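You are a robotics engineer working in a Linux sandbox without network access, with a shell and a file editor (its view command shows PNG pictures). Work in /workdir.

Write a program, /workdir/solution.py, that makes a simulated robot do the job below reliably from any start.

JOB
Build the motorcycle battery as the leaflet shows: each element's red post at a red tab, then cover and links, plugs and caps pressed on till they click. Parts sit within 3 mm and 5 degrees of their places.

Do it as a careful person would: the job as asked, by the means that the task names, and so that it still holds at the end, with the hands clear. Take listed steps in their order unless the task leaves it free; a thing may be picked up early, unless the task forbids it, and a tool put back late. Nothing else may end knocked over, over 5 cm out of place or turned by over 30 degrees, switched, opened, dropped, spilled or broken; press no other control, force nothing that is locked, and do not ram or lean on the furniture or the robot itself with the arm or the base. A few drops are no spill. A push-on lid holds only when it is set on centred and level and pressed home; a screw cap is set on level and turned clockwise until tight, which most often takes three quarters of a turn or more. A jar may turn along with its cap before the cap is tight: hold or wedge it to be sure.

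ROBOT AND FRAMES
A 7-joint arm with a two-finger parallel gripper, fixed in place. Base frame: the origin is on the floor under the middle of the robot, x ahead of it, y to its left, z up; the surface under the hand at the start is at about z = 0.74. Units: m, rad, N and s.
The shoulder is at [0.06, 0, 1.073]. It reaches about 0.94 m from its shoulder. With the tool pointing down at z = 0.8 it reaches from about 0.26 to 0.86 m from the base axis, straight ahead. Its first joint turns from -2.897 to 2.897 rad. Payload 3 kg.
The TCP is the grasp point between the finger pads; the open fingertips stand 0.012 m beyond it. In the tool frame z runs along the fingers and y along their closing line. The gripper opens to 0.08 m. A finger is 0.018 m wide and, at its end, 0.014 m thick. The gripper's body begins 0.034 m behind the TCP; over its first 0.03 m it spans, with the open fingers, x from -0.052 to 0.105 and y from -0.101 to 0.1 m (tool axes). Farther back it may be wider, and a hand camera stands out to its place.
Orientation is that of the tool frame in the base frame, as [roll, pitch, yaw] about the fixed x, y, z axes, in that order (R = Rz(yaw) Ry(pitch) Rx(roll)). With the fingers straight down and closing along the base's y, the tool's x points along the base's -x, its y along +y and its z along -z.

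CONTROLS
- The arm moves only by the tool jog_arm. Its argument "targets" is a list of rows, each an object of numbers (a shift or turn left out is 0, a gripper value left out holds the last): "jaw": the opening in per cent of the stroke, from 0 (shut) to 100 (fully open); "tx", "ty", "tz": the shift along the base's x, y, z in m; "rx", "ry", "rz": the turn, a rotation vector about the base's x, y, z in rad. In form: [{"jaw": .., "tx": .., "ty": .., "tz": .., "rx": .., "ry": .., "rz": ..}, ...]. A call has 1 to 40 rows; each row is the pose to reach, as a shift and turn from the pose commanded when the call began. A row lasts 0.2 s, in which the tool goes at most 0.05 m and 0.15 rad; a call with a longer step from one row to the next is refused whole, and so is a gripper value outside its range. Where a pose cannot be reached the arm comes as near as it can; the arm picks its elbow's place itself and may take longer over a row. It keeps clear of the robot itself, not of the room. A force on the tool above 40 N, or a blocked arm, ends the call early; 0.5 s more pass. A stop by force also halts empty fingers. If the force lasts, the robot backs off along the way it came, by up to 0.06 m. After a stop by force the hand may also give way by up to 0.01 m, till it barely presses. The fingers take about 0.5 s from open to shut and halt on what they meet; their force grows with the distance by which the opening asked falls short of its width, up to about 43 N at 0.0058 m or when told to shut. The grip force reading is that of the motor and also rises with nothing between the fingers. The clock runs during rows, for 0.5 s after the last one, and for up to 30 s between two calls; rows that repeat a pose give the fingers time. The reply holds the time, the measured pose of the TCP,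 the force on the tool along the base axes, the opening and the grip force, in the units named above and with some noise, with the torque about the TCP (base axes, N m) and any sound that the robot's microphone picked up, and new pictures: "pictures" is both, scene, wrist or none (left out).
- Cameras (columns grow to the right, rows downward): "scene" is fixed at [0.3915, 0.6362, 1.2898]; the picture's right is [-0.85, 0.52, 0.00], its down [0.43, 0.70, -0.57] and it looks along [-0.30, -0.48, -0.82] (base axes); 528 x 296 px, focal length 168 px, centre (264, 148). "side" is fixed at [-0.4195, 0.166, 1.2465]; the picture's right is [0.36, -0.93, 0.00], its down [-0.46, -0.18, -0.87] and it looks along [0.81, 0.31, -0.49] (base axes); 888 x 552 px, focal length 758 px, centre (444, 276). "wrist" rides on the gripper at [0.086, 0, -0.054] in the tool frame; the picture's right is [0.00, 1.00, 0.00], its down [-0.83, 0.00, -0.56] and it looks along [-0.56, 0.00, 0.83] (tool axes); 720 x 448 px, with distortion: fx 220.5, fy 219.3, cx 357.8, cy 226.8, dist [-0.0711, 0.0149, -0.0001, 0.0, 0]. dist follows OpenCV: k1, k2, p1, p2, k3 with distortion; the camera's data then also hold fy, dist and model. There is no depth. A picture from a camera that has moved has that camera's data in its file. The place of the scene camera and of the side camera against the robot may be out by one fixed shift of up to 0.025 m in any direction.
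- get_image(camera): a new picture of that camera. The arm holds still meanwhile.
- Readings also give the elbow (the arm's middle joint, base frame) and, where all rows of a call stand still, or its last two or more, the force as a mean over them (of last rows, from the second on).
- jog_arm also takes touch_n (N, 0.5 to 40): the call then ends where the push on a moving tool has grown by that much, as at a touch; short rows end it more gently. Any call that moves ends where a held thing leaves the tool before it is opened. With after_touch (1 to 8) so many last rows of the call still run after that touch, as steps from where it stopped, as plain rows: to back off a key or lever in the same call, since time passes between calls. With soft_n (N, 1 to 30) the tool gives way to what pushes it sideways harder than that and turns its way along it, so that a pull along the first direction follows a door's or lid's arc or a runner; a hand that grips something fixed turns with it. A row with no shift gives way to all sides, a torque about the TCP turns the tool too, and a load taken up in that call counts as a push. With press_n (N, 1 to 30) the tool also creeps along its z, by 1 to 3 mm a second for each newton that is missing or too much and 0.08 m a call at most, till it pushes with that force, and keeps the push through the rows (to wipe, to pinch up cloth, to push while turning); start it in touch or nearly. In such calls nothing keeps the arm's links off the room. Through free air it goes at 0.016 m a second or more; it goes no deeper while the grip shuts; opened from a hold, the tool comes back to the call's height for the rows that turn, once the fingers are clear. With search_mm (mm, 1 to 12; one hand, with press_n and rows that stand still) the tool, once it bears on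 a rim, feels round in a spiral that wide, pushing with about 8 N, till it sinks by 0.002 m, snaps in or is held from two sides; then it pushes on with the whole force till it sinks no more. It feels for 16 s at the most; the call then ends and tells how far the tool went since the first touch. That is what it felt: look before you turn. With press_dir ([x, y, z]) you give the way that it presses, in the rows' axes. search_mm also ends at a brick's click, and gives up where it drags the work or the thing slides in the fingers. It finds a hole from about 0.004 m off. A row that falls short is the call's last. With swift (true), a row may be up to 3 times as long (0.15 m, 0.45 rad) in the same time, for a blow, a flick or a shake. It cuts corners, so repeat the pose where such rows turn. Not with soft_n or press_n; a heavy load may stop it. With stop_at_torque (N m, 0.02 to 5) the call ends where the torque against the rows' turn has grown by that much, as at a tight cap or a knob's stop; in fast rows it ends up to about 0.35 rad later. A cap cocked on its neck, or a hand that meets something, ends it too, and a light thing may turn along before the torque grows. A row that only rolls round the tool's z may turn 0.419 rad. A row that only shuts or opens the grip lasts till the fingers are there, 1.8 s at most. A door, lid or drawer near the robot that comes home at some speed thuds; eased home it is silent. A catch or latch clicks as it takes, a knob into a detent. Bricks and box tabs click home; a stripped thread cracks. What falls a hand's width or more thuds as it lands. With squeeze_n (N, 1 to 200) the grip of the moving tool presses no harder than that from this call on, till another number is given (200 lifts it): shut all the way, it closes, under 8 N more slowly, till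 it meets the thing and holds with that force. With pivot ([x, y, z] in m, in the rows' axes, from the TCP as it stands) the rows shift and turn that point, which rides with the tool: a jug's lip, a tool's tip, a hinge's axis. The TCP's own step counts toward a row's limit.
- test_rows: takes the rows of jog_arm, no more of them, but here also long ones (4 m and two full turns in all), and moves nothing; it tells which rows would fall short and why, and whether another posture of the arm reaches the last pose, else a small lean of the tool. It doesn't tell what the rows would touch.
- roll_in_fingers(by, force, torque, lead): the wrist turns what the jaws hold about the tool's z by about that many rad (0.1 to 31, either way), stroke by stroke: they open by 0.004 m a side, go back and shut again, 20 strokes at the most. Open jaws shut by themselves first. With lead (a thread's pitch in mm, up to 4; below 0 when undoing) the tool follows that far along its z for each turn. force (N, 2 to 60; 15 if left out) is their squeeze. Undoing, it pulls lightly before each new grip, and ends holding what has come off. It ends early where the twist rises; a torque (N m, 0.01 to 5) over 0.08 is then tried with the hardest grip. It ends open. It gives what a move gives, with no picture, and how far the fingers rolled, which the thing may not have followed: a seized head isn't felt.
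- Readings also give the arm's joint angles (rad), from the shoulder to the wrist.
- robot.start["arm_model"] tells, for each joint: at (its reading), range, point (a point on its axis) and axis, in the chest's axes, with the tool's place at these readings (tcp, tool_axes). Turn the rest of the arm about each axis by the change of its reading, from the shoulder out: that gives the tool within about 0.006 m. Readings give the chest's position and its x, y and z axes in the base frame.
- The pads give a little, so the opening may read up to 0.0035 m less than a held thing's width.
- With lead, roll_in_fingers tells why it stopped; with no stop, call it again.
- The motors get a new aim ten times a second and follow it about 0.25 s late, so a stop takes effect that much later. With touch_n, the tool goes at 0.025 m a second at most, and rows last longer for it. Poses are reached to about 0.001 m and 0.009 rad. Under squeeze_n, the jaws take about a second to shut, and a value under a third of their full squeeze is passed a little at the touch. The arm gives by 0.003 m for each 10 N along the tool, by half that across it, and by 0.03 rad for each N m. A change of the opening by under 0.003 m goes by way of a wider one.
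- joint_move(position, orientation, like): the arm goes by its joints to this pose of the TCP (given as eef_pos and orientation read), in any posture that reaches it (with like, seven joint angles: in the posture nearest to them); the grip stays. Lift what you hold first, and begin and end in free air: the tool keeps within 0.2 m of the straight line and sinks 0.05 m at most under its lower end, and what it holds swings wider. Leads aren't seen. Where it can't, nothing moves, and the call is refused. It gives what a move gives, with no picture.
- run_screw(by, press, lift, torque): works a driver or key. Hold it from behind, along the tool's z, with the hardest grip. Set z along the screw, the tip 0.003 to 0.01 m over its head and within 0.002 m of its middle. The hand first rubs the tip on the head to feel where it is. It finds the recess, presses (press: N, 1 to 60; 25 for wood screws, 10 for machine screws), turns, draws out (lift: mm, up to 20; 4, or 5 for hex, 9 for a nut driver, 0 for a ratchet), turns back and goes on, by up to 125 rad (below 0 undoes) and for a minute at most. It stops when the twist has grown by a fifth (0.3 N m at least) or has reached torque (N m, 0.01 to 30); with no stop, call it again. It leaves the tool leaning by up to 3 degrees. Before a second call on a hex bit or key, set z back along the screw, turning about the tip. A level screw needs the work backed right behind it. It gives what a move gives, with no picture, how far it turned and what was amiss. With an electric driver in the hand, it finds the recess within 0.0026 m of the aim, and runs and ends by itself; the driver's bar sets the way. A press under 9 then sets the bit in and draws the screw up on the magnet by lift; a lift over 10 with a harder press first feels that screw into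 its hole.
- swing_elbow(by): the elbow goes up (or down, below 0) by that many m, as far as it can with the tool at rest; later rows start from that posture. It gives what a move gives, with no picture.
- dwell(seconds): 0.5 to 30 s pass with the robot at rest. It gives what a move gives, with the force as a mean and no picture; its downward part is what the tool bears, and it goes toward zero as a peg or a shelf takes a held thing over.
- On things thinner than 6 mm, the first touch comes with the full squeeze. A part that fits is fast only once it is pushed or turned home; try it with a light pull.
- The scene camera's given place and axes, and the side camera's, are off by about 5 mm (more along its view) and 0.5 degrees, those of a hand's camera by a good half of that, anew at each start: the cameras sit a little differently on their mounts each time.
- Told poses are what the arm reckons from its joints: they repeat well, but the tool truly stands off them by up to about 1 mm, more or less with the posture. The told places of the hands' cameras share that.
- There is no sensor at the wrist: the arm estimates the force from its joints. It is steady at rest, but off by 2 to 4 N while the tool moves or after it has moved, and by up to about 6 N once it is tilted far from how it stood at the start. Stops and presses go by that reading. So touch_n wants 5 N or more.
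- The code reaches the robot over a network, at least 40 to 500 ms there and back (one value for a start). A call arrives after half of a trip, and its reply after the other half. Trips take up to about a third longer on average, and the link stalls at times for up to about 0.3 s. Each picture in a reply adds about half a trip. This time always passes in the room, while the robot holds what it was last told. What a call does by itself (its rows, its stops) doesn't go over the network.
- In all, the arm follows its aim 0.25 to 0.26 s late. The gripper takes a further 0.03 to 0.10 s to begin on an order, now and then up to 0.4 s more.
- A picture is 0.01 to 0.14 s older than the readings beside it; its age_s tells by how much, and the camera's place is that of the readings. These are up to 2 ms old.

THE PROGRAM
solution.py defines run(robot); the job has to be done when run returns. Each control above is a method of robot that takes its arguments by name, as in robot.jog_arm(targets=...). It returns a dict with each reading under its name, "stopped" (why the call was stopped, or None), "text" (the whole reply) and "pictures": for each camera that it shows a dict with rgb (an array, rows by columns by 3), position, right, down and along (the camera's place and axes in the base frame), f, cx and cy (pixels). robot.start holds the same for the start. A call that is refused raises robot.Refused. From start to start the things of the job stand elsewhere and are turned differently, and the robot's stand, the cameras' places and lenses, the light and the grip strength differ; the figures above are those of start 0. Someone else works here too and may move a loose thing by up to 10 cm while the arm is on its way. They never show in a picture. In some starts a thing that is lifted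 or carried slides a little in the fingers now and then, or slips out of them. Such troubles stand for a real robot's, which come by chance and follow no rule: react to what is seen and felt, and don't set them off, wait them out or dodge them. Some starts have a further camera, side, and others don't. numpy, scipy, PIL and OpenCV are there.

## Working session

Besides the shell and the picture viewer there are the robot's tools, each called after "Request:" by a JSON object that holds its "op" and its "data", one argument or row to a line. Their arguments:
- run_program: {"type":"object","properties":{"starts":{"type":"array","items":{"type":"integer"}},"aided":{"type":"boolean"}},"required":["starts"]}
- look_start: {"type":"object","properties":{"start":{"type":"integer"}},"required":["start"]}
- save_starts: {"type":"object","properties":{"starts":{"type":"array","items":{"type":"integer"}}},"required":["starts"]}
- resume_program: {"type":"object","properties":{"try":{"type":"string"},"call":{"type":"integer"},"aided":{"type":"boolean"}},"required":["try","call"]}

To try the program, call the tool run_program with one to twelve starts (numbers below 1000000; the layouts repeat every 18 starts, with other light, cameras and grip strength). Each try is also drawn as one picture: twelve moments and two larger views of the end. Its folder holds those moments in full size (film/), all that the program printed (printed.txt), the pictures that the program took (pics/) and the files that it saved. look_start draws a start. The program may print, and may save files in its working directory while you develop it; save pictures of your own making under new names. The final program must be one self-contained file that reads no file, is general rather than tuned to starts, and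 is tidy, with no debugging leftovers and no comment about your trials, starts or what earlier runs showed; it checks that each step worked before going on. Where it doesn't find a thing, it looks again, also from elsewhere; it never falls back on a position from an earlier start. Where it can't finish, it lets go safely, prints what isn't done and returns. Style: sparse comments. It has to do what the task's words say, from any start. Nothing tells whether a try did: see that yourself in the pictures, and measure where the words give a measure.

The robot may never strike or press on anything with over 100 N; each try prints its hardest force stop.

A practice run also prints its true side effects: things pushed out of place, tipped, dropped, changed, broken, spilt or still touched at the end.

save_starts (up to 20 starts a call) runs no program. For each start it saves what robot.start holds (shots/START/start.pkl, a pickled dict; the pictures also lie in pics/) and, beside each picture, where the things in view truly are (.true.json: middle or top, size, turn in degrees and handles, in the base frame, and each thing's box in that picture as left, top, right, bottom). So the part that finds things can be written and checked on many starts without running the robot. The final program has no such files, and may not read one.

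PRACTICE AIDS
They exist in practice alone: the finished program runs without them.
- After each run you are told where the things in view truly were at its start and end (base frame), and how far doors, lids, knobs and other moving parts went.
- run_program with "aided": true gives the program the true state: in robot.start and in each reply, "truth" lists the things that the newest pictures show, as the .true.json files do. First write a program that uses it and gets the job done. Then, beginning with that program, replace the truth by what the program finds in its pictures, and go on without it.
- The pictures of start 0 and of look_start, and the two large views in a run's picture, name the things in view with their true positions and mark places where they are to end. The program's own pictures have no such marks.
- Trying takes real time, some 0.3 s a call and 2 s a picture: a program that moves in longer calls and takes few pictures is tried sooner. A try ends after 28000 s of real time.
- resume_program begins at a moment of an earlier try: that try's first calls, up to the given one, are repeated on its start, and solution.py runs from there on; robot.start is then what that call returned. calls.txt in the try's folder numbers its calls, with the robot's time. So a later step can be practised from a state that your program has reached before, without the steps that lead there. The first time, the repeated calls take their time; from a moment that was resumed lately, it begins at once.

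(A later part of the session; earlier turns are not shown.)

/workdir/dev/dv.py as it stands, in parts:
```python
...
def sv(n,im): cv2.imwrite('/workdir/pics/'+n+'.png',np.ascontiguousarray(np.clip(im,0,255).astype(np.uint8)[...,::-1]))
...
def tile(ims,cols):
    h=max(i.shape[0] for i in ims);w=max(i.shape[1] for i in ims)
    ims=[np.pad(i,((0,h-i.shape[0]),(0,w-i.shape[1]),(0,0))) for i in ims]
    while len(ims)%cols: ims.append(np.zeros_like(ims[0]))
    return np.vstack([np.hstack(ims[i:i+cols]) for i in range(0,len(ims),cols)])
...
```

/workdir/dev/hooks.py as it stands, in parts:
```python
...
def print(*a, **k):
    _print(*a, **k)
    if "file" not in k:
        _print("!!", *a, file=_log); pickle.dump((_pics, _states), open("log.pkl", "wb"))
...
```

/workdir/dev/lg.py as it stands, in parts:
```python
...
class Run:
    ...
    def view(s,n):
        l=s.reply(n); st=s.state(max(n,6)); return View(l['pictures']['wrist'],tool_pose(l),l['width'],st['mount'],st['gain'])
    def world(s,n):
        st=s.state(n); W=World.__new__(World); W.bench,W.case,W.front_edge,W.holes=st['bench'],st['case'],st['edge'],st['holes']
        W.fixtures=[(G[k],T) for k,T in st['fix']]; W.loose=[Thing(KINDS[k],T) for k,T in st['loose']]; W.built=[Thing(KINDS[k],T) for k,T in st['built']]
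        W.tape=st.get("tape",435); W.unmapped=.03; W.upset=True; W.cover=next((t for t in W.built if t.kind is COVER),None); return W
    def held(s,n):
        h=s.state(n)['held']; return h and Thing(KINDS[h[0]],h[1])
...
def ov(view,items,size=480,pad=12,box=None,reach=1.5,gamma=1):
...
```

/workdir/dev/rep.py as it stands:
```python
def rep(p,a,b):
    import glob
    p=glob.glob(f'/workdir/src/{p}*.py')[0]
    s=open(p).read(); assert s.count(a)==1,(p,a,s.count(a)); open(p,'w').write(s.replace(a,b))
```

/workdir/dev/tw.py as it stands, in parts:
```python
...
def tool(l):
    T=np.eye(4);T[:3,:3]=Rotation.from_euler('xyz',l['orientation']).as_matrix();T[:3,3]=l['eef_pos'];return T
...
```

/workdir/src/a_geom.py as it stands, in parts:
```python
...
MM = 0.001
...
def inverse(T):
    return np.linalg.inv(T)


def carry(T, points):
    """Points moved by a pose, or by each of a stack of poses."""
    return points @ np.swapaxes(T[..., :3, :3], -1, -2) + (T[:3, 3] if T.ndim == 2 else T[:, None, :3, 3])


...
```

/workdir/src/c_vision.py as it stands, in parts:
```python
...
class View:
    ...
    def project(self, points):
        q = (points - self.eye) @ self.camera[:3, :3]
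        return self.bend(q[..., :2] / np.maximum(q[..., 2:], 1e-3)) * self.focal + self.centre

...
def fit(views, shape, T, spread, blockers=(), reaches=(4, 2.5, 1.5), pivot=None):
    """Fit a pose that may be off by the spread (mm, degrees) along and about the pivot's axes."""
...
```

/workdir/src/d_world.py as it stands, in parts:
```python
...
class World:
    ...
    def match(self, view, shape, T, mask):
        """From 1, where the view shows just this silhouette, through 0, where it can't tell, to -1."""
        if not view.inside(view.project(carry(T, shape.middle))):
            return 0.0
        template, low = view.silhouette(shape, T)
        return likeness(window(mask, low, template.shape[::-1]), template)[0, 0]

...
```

```bash
cd /workdir && sed -n 462,475p runs/023_start22/trace.txt | cut -c1-170; echo; sed -n 538,550p runs/023_start27/trace.txt | cut -c1-170; cat > /tmp/a.py <<'E'
import sys; sys.path.insert(0,'/workdir/dev')
from lg import *
import re
ims=[]
for name in ('023_start22','023_start27','023_start31','023_start35'):
    R=Run(name); L=open(R.d+'/trace.txt').read().split('\n'); k=0
    for i,l in enumerate(L):
        if 'not in the fingers' in l:
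            n=int(re.match(r'(\d+)',L[i-1]).group(1)); v=R.view(n); h=R.held(n)
            T,s,c=fit([v],h.kind.shape,v.tool@h.pose,(1.5,.5,1.5,.5,2,.5),pivot=v.tool)
            print(name,n,s,c,R.pics[n]['width'])
            k+=1
            if k<3: ims.append(ov(v,[(h.kind.shape,v.tool@h.pose,[])],size=400,pad=30))
sv('t',tile(ims,4))
E
python3 /tmp/a.py; grep -n "def sv" -A4 dev/dv.py
```

```text
   plan link [-360.7 -176.1    8.4] up0 cost15.2 pick [-359.9 -174.8   15.9] h-120 t-35 place [ 158.5 -208.1   15.8] h54 t30 stopover cpu3.8
418 t1076/1027 34 {'pictures': 'wrist'} [-359.7 -174.7   96.2] h-121 t-35 w79.5 F [ 3.2  1.  -0.9]  
   saw [0, 0, 3, 6, 1, 1] cpu0.8
   plan link [-360.6 -176.     8.4] up0 cost14.8 pick [-359.8 -174.7   15.9] h-120 t-35 place [ 158.5 -208.1   15.8] h54 t30 stopover cpu2.7
421 t1083/1035 7  [-360.1 -174.8   37.6] h-120 t-35 w61.6 F [3.8 1.2 1.3]  
422 t1085/1037 6 {'touch_n': 9} [-359.9 -174.6   15.6] h-120 t-35 w61.6 F [ 3.5  0.8 -0.1]  
423 t1087/1038 3  [-359.8 -174.7   15.6] h-120 t-35 w49.4 F [ 3.4  1.  -0.2]  
424 t1089/1041 4  [-359.6 -174.7   80.2] h-120 t-35 w49.4 F [ 3.9  0.8 -2.2]  
425 t1094/1046 23  [  88.9 -203.7   79.9] h76 t28 w49.4 F [ 2.6  1.  -1.6]  
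426 t1097/1049 8 {'pictures': 'wrist'} [ 157.6 -208.    75.5] h54 t30 w49.4 F [ 3.1  1.4 -1. ]  
!! link 5-6: the link is not in the fingers as it should be
427 t1099/1052 3  [ 157.8 -208.1   75.6] h54 t30 w49.4 F [ 2.8  1.2 -0.9]  
428 t1101/1053 2  [ 157.9 -208.3   79.4] h54 t30 w49.4 F [ 3.6  0.9 -1.1]  
429 t1106/1057 23  [-290.3 -179.5   79.9] h-142 t-31 w49.4 F [ 4.   0.3 -2. ]  

   plan link [ 308.2 -107.2    8.4] up0 cost16.5 pick [ 306.7 -107.2   15.9] h0 t-15 place [ 198.5 -208.1   15.8] h54 t50 stopover cpu2.0
488 t1120/1145 21 {'pictures': 'wrist'} [ 306.8 -106.9   96. ] h0 t-15 w80.1 F [ 0.6 -1.5 -0.8]  
   saw [0, 0, 1, 6, 1, 1] cpu0.5
   plan link [ 308.2 -107.     8.4] up0 cost16.3 pick [ 306.7 -107.    15.9] h-0 t-15 place [ 198.5 -208.1   15.8] h54 t50 stopover cpu1.9
491 t1125/1151 7  [ 306.7 -106.9   37.3] h-0 t-15 w61.9 F [-0.2 -0.8 -0.1]  
492 t1127/1153 6 {'touch_n': 9} [ 306.6 -107.7   15.9] h-0 t-15 w61.9 F [1.4 0.5 0.8]  
493 t1128/1154 3  [ 306.5 -107.2   16.1] h-0 t-15 w49.6 F [1.8 1.1 0.1]  
494 t1130/1156 4  [ 306.3 -106.9   84.5] h-0 t-15 w49.6 F [ 2.4  0.  -2.2]  
495 t1134/1163 20 {'pictures': 'wrist'} [ 199.  -208.    75.6] h54 t50 w49.6 F [-0.4  1.2  0. ]  
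!! link 2-3: the link is not in the fingers as it should be
496 t1136/1165 3  [ 199.  -208.1   75.6] h54 t50 w49.6 F [ 0.5  1.8 -0.6]  
497 t1138/1167 2  [ 199.  -207.8   83.6] h54 t50 w49.6 F [ 0.9 -0.8 -2.8]  
498 t1142/1172 20  [ 306.1 -107.1   75.3] h0 t-15 w49.6 F [ 0.4 -0.2  0.4]  
023_start22 426 0.2200524195957038 79 0.0494
023_start22 447 0.17670269955059315 80 0.0494
023_start27 422 0.17713714823470708 86 0.0496
023_start27 495 0.20759027134841196 80 0.0496
023_start27 515 0.22314182254808254 81 0.0496
023_start27 535 0.21039309427142144 80 0.0496
023_start27 554 0.11143377901595315 81 0.0496
023_start27 574 0.1780337122760372 81 0.0496
023_start31 413 0.1103271424958366 84 0.0496
023_start31 433 0.13221332777773326 81 0.0496
023_start31 451 0.16340447027057065 83 0.0496
023_start31 469 0.17501171742189214 82 0.0496
023_start31 488 0.1574662777784231 82 0.0496
023_start35 461 0.2360245064074736 93 0.0167
023_start35 504 0.21833267486254054 97 0.0167
023_start35 526 0.30571614152963134 93 0.0167
4:def sv(n,im): cv2.imwrite('/workdir/pics/'+n+'.png',np.ascontiguousarray(np.clip(im,0,255).astype(np.uint8)[...,::-1]))
5-def load(run):
6-    d=sorted(glob.glob(f'/workdir/runs/{run}*'),key=len)[0]
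7-    return [l for l in pickle.load(open(d+'/log.pkl','rb')) if l.get('pictures')]
8-def src(g,*names):
```

View /workdir/pics/t.png

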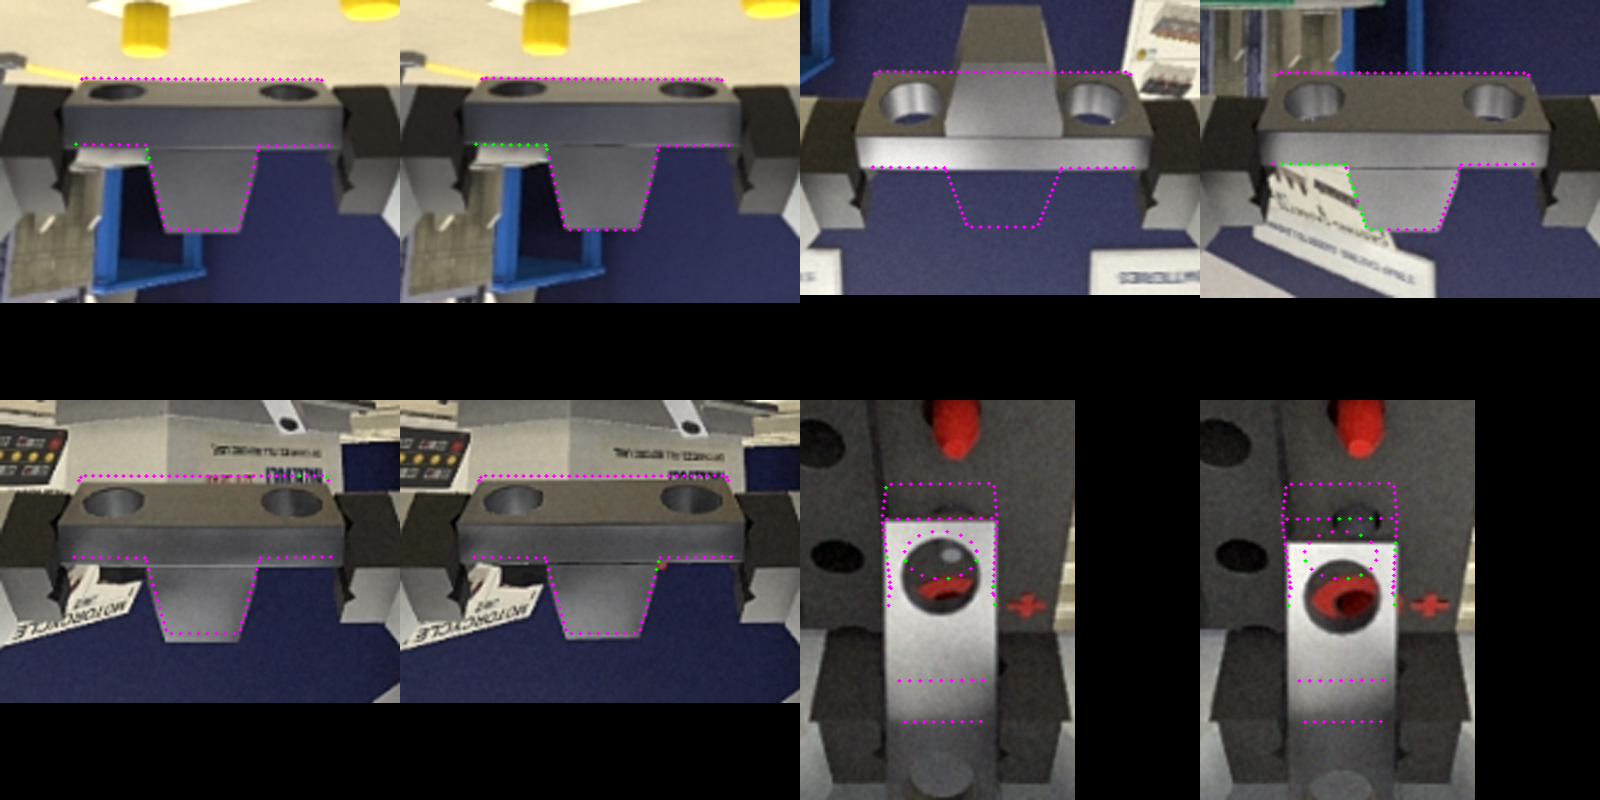

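```bash
cd /workdir && for s in 35; do echo == $s; grep -n -E '^!!|EXAMINE|plan|SEATED|grip' runs/023_start$s/trace.txt | cut -c1-150 | awk '/SEATED cover/{f=1} f' | grep -v "ev0.00\|ev-" | head -50; done; grep -n -B12 "!! link 5-6: the link is not" runs/023_start27/trace.txt | cut -c1-140 | head -14
```

```text
== 35
170:   SEATED cover sup0.92 [ 0.1 -1.   0.   0.   0.  -0.1]
171:   plan link [279.1 -97.   11.5] up1 cost1.0 pick [279.1 -97.   24.5] h-268 t0 place [-66.   25.6 138.6] h-180 t0 seat cpu1.1
174:   plan link [281.3 -95.5  11.5] up1 cost0.8 pick [281.3 -95.5  24.5] h-268 t0 place [-66.   25.6 138.6] h-180 t0 seat cpu0.3
181:   grip [ 0.1 -0.  -0.8 -0.1 -0.5  0.1] sup0.71
192:   SEATED link 1-2 sup0.80 [-0.2  0.2  0.   0.   0.   0. ]
193:   plan link [ 434.9 -148.7   11.5] up1 cost3.4 pick [ 434.9 -148.7   26. ] h22 t15 place [  0.1  25.4 140.3] h-180 t15 seat cpu0.8
196:   plan link [ 433.6 -143.7   11.5] up1 cost3.1 pick [ 433.6 -143.7   26. ] h32 t15 place [  0.1  25.4 140.3] h-180 t15 seat cpu0.2
202:!! link 3-4: the fingers didn't close on the link as they should
206:   plan link [210.5 -46.8  11.5] up1 cost2.9 pick [210.5 -46.8  24.5] h84 t-5 place [  0.1  25.4 138.8] h-180 t-5 seat cpu0.7
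209:   plan link [210.3 -49.7  11.5] up1 cost4.8 pick [210.3 -49.7  24.5] h80 t0 place [  0.1  25.4 138.8] h-180 t0 seat cpu0.3
215:   grip [-0.2  0.1 -0.7 -0.1  0.2  0.1] sup0.65
224:   SEATED link 3-4 sup0.88 [-0.5 -0.1  0.   0.   0.  -0.7]
225:   plan link [166.1 -35.4  11.5] up1 cost9.3 pick [166.1 -35.4  13.5] h-182 t0 place [   0.  -206.    13.5] h54 t0 stopover cpu2.4
228:   plan link [165.3 -36.6  11.5] up1 cost9.3 pick [165.3 -36.6  13.5] h-182 t0 place [ 140.  -206.    13.5] h-222 t0 stopover cpu2.4
234:   grip [-0.5 -0.2 -0.5 -0.3 -0.8  0.1] sup0.76
242:   plan link [ 141.6 -206.7   11.5] up1 cost0.9 pick [ 141.6 -206.7   24.5] h48 t0 place [ 66.1  26.5 138.6] h-180 t0 seat cpu0.5
245:   plan link [ 140.8 -206.5   11.5] up1 cost0.9 pick [ 140.8 -206.5   24.5] h48 t0 place [ 66.1  26.5 138.6] h-180 t0 seat cpu0.2
253:!! STRAY link bat -17 23
254:!! link 5-6: dev drop
267:   EXAMINE link [-29.7  43.1 129. ] sup0.24 n451 ev0.41 [] cpu2.6
273:   plan link [354.7 -31.8  11.5] up1 cost12.1 pick [354.7 -31.8  15. ] h51 t15 place [ 140. -206.   15.] h54 t15 stopover cpu2.9
276:   plan link [353.2 -34.1  11.5] up1 cost11.9 pick [353.2 -34.1  15. ] h52 t15 place [ 140. -206.   15.] h54 t15 stopover cpu1.9
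282:   grip [ 0.1 -0.1 -0.5 -0.1 -0.3  0.2] sup0.68
290:   plan link [ 141.  -206.6   11.5] up1 cost1.0 pick [ 141.  -206.6   24.5] h-215 t0 place [ 66.1  26.5 138.6] h-180 t0 seat cpu0.5
293:   plan link [ 139.9 -206.8   11.5] up1 cost0.9 pick [ 139.9 -206.8   24.5] h-215 t0 place [ 66.1  26.5 138.6] h-180 t0 seat cpu0.2
301:   grip [-0.4  0.1 -0.9 -0.1  0.   0.2] sup0.59
310:   SEATED link 5-6 sup0.89 [-0.3  0.   0.   0.   0.  -0.9]
311:   plan link [ 519.5 -174.7   11.5] up1 cost56.8 pick [ 512.8 -176.5   23. ] h16 t35 place [ 360.  -182.9   23. ] h90 t35 pinch cpu3.4
315:   plan link [ 519.6 -173.7   11.5] up1 cost56.9 pick [ 513.  -175.5   23. ] h16 t35 place [ 360.  -182.9   23. ] h90 t35 pinch cpu3.3
327:   plan link [ 361.  -173.9   11.5] up1 cost1.1 pick [ 361.  -173.9   26. ] h88 t0 place [-33.3 -24.6 139.4] h-180 t0 seat cpu0.3
330:   plan link [ 360.8 -173.7   11.5] up1 cost1.1 pick [ 360.8 -173.7   26. ] h87 t0 place [-33.3 -24.6 139.4] h-180 t0 seat cpu0.2
338:!! STRAY link nest 76 -68
339:!! link 2-3: dev drop
384:   EXAMINE link [-28.3  45.  129. ] sup0.28 n436 ev0.54 [] cpu4.4
443:   EXAMINE link [ -4.7  54.  123. ] sup0.27 n367 ev0.53 [] cpu3.7
467:   EXAMINE link [-62.7  41.  147. ] sup0.31 n467 ev0.56 [] cpu3.5
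473:   plan link [ 91.5 -93.8  11.5] up-1 cost52.1 pick [ 94.1 -98.1  28.7] h-239 t25 place [ 300.  -101.1   28.7] h90 t25 pinch cpu4.4
480:   plan link [ 87.8 -91.7  11.5] up1 cost53.7 pick [ 89.9 -95.3  31.4] h-239 t20 place [ 300.  -100.1   31.4] h90 t20 pinch cpu4.8
494:   plan link [301.3 -95.9  28.8] up1 cost1.3 pick [301.3 -95.9  43.3] h24 t-0 place [-33.3 -24.6 139.4] h-180 t0 seat cpu0.3
500:   plan link [325.  -84.8  11.5] up-1 cost33.5 pick [326.2 -92.2  19. ] h-81 t-45 place [ 320.  -183.5   15.9] h90 t45 stopover cpu2.8
504:   plan link [321.3 -87.2  11.5] up1 cost1.5 pick [321.3 -87.2  26. ] h-2 t5 place [-33.3 -24.6 139.4] h-180 t5 seat cpu0.3
512:!! link 2-3: the link is not in the fingers as it should be
522:   plan link [321.4 -86.9  11.7] up1 cost1.5 pick [321.5 -87.   26.2] h-182 t-5 place [-33.3 -24.6 139.4] h-180 t-5 seat cpu0.3
534:   plan link [337.2 -85.4  11.5] up-1 cost34.1 pick [338.6 -92.8  19. ] h-79 t-45 place [ 320.  -183.5   15.9] h90 t45 stopover cpu1.9
542:   plan link [325.7 -84.6  11.5] up-1 cost33.7 pick [329.  -91.4  19. ] h-64 t-45 place [ 320.  -183.5   15.9] h90 t45 stopover cpu2.1
545:   plan link [318.5 -88.9  11.5] up1 cost1.5 pick [318.5 -88.9  26. ] h-7 t5 place [-33.3 -24.6 139.4] h-180 t5 seat cpu0.3
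555:!! link 2-3: the link is not in the fingers as it should be
565:   plan link [326.5 -87.4  11.5] up-1 cost33.8 pick [329.1 -94.5  19. ] h-70 t-40 place [ 320.  -183.5   15.9] h90 t50 stopover cpu2.1
569:   plan link [321.8 -91.2  11.5] up1 cost1.5 pick [321.8 -91.2  26. ] h-11 t5 place [-33.3 -24.6 139.4] h-180 t5 seat cpu0.2
577:!! link 2-3: the link is not in the fingers as it should be
460-   battery [ 0.6  0.3 98.9  0.   0.  -0.1]
461-   SEATED link 3-4 sup0.94 [-0.5  0.   0.   0.   0.   0.1]
462-   plan link [294.4 -20.6   8.4] up0 cost15.2 pick [294.1 -19.1  15.9] h-260 t25 place [ 378.1 -204.3   15.8] h-222 t-40 stopover cpu2.7
463-414 t958/960 23 {'pictures': 'wrist'} [294.8 -18.9  95.7] h-260 t25 w79.8 F [-1.1 -1.1  1.4]  
464-   saw [0, 0, 2, 6, 1, 1] cpu0.6
465-   plan link [293.   -6.4   8.4] up0 cost18.7 pick [293.1  -7.9  15.9] h-264 t-10 place [ 380.  -208.6   15.8] h90 t55 stopover cpu3.2
466-417 t965/971 10  [292.1  -7.6  75.9] h-263 t-10 w61.9 F [ 1.3  0.5 -1.9]  
467-418 t967/972 6  [293.   -7.8  38. ] h-263 t-10 w61.9 F [ 0.5 -0.7  0.7]  
468-419 t969/973 6 {'touch_n': 9} [293.4  -8.2  15.8] h-264 t-10 w61.9 F [-0.1 -1.  -0.7]  
469-420 t970/974 3  [293.3  -8.1  15.8] h-264 t-10 w49.8 F [ 0.4 -1.7  0.1]  
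470-421 t972/976 4  [292.8  -8.3  92.7] h-264 t-10 w49.8 F [ 0.2 -0.9 -2.2]  
471-422 t976/980 14 {'pictures': 'wrist'} [ 381.  -208.1   75.5] h90 t55 w49.6 F [-1.7 -1.1 -0.5]  
472:!! link 5-6: the link is not in the fingers as it should be
```

```bash
cd /workdir && cat > dev/ex.py <<'E'
"""EXAMINE cases of run 023 with the true place of the nearest link"""
import sys; sys.path.insert(0,'/workdir/dev')
from lg import *
import re
def cases(runs=('023_start19','023_start22','023_start24','023_start27','023_start31','023_start35'),kind='link'):
    out=[]
    for name in runs:
        R=Run(name); L=open(R.d+'/trace.txt').read().split('\n'); ns=[]
        for l in L:
            if "'pictures'" in l: ns.append(int(l.split()[0]))
            m=re.match(r'\s+EXAMINE (\w+).*?\[(.*?)\] sup(\S+)',l)
            if m and m.group(1)==kind:
                W=R.world(ns[-1]); spot=carry(W.bench,np.array(m.group(2).split(),float)*MM)
                tr=[t for n in ns[-3:] for t in R.pics[n].get('truth',[]) if kind in t['name']]
                tr=[t for t in tr if all(np.linalg.norm(np.array(t['centre'])-b.middle)>.008 for b in W.built)]
                t=min(tr,key=lambda t:np.linalg.norm(np.array(t['centre'])-spot),default=None)
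                d=None if t is None else np.linalg.norm(np.array(t['centre'])-spot)/MM
                out.append((R,ns[-3:],spot,t if d and d<40 else None,float(m.group(3))))
    return out
if __name__=='__main__':
    seen=[]; ims=[]
    for R,ns,spot,t,s in cases():
        if t is None: continue
        c=np.array(t['centre'])
        new=all(np.linalg.norm(c-o)>.003 for o in seen); seen.append(c)
        print(R.d[-7:],ns,(carry(inverse(R.world(ns[0]).bench),c)/MM).round(),t.get('tilt'),s,'NEW'*new)
        if new:
            for n in ns:
                v=R.view(n); p=v.project(c).astype(int); ims.append(cv2.resize(cv2.getRectSubPix(v.rgb,(120,120),tuple(map(float,p))),(200,200),interpolation=cv2.INTER_CUBIC))
    sv('t',tile(ims,9))
E
python3 dev/ex.py | grep NEW; python3 - <<'E'
import sys; sys.path.insert(0,'/workdir/dev')
from lg import *
R=Run('023_start22'); print([t for t in R.pics[426]['truth'] if 'link' in t['name']][:2])
E
```

```text
start19 [151, 153, 155] [-302.  -54.   31.] 0 0.84 NEW
start19 [189, 191, 195] [150. -31.  11.] 0 0.42 NEW
start19 [230, 233, 237] [  70. -138.   25.] 0 0.39 NEW
start19 [347, 349, 353] [ 172. -137.   25.] 0 0.79 NEW
start19 [787, 789, 792] [ 222. -141.   25.] 0 0.32 NEW
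start22 [237, 239, 243] [-31.  -9. 136.] 0 0.26 NEW
start22 [365, 367, 371] [-35.   5. 136.] 0 0.75 NEW
start22 [472, 474, 476] [-368. -149.   14.] 21 0.76 NEW
start22 [573, 575, 579] [  6.   2. 136.] 0 0.76 NEW
start22 [656, 658, 662] [-30.   4. 133.] 90 0.3 NEW
start24 [204, 206, 210] [ 64. -29. 132.] 15 0.65 NEW
start24 [263, 265, 269] [ 45. -39. 128.] 129 0.31 NEW
start24 [271, 273, 277] [  2. -33. 132.] 16 0.18 NEW
start24 [396, 398, 402] [ 41. -46. 125.] 0 0.19 NEW
start24 [404, 406, 410] [-66. -32. 131.] 14 0.25 NEW
start24 [449, 451, 455] [ 34. -33. 126.] 69 0.4 NEW
start24 [509, 511, 515] [-104.  -48.  122.] 90 0.3 NEW
start24 [621, 623, 625] [ 36. -32. 122.] 90 0.24 NEW
start24 [638, 640, 642] [ 74. -38. 122.] 90 0.28 NEW
start27 [160, 162, 166] [-222.   21.   28.] 78 0.24 NEW
start27 [345, 348, 351] [295. -23.   8.] 90 0.51 NEW
start27 [601, 604, 607] [263. -94.   8.] 90 0.27 NEW
start31 [198, 201, 205] [ 96. -86.  11.] 180 0.32 NEW
start31 [268, 271, 275] [  98. -101.   11.] 180 0.24 NEW
start31 [277, 280, 284] [ 63. -96.  13.] 141 0.65 NEW
start31 [286, 288, 292] [141. -75.  11.] 0 0.17 NEW
start31 [350, 353, 356] [251.  77.  13.] 141 0.19 NEW
start35 [223, 225, 229] [-33.  49. 122.] 90 0.24 NEW
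start35 [303, 306, 310] [ 88. -92.  13.] 141 0.32 NEW
[{'name': 'cell link', 'centre': [0.641, 0.015, 0.814], 'size': [0.05, 0.017, 0.023], 'yaw': -81.0, 'tilt': 25, 'foot_top_z': [0.8, 0.828]}, {'name': 'cell link', 'centre': [0.641, 0.338, 0.865], 'size': [0.05, 0.017, 0.023], 'yaw': 135.0, 'tilt': 0, 'foot_top_z': [0.854, 0.877]}]
```

View /workdir/pics/t.png

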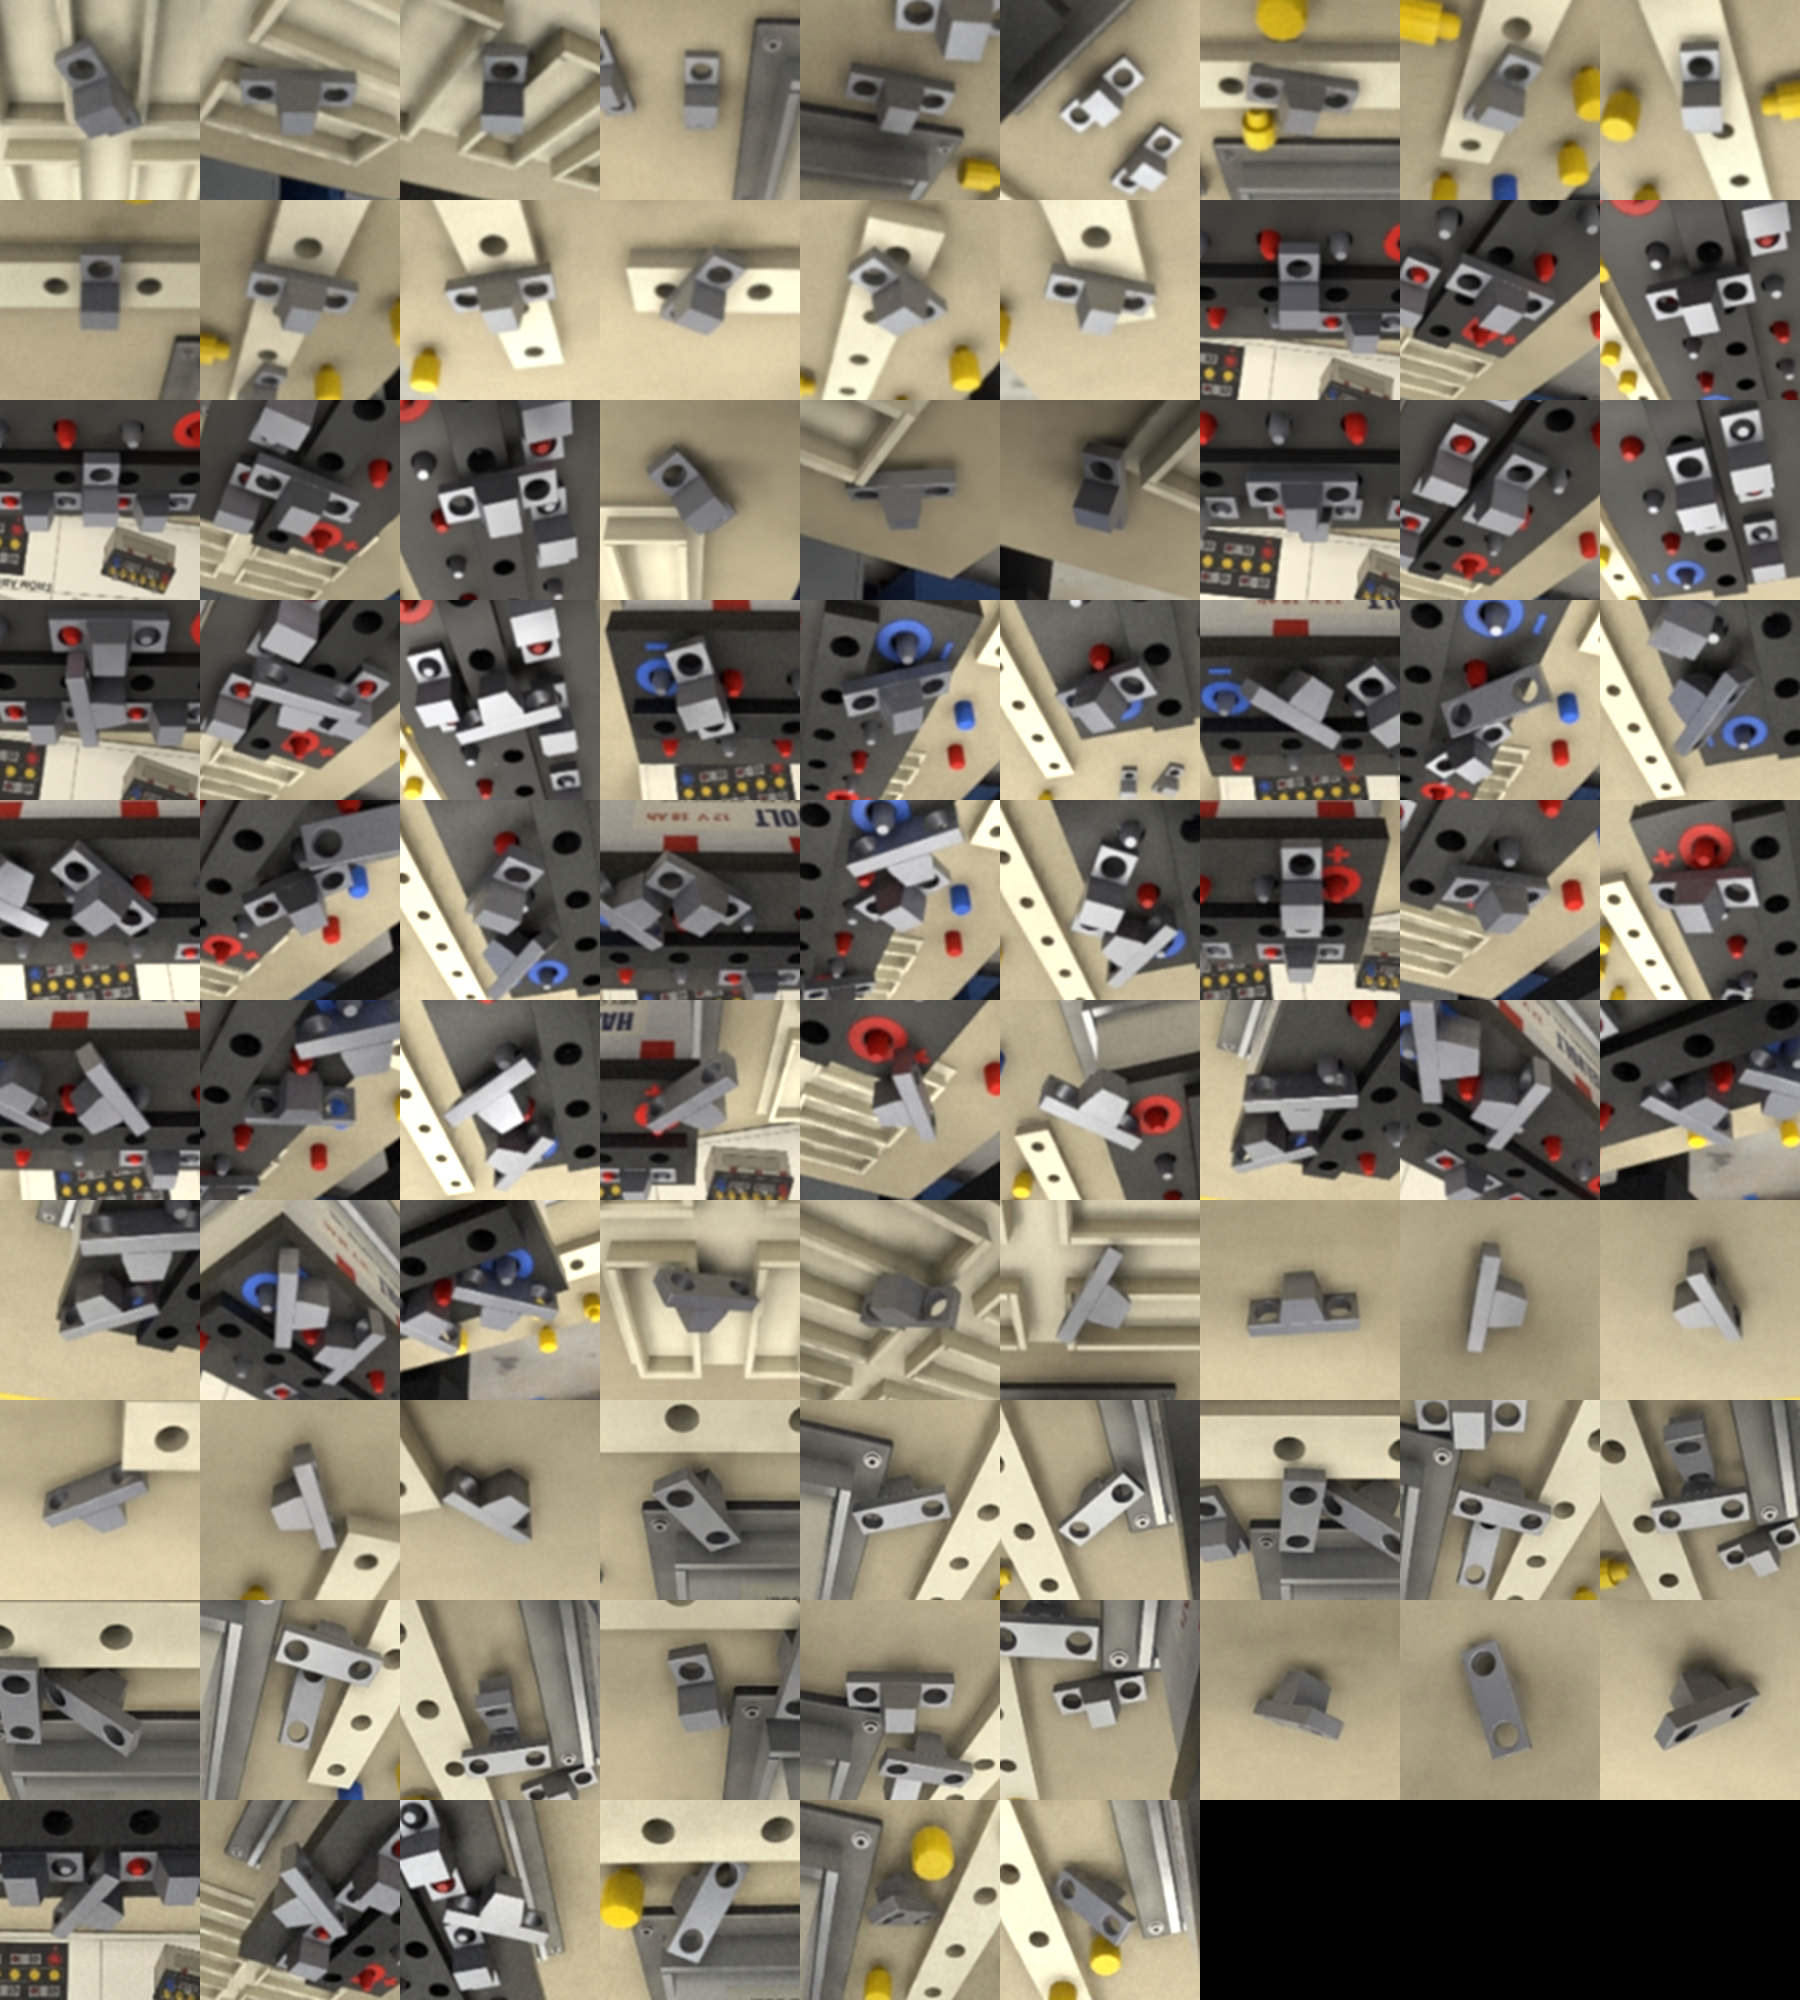

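```bash
cd /workdir && cat dev/rep.py && python3 - <<'E'
import sys; sys.path.insert(0,'/workdir/dev')
from rep import rep
rep('c_','''    if cue in ("grey", "olive"):
        return 25 * (b - r) / total if cue == "grey" else 35 * (r - b) / total - 2 * np.log(total)
''','''    if cue == "grey":
        return -25 * np.abs((b - r) / total - 0.04)
    if cue == "olive":
        return 35 * (r - b) / total - 2 * np.log(total)
''')
E
python3 /tmp/a.py; cat > dev/ex2.py <<'E'
from ex import *
C=[];seen=[]
for c in cases():
    if c[3] is None: continue
    p=np.array(c[3]['centre'])
    if all(np.linalg.norm(p-o)>.003 for o in seen): C.append(c)
    seen.append(p)
ims=[]
for R,ns,spot,t,s in C[::2]:
    for n in ns[:2]:
        v=R.view(n); p=tuple(map(float,v.project(np.array(t['centre']))))
        r,g,b=np.moveaxis(cv2.GaussianBlur(v.rgb,(0,0),1.0),-1,0); x=(b-r)/(r+g+b+30)
        ims.append(cv2.resize(cv2.getRectSubPix(v.rgb,(130,130),p),(195,195)))
        im=cv2.applyColorMap(np.clip((x+.08)/.12*255,0,255).astype(np.uint8),cv2.COLORMAP_JET)[...,::-1].astype(np.float32)
        ims.append(cv2.resize(cv2.getRectSubPix(im,(130,130),p),(195,195)))
sv('t',tile(ims,8))
E
cd dev && python3 ex2.py
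```

```text
def rep(p,a,b):
    import glob
    p=glob.glob(f'/workdir/src/{p}*.py')[0]
    s=open(p).read(); assert s.count(a)==1,(p,a,s.count(a)); open(p,'w').write(s.replace(a,b))
023_start22 426 0.48286221027374265 80 0.0494
023_start22 447 0.4168880678859699 82 0.0494
023_start27 422 0.07692839761500272 80 0.0496
023_start27 495 0.3875716356372191 80 0.0496
023_start27 515 0.4471992734001904 82 0.0496
023_start27 535 0.41656373799601687 79 0.0496
023_start27 554 0.38523207444813157 81 0.0496
023_start27 574 0.3825096026062965 80 0.0496
023_start31 413 0.5222190797328949 80 0.0496
023_start31 433 0.4631016921429407 84 0.0496
023_start31 451 0.34896098857834223 84 0.0496
023_start31 469 0.40072337555330856 86 0.0496
023_start31 488 0.3056228974704445 84 0.0496
023_start35 461 0.23602451488362014 93 0.0167
023_start35 504 0.21833266296624493 97 0.0167
023_start35 526 0.30571614247977713 93 0.0167
```

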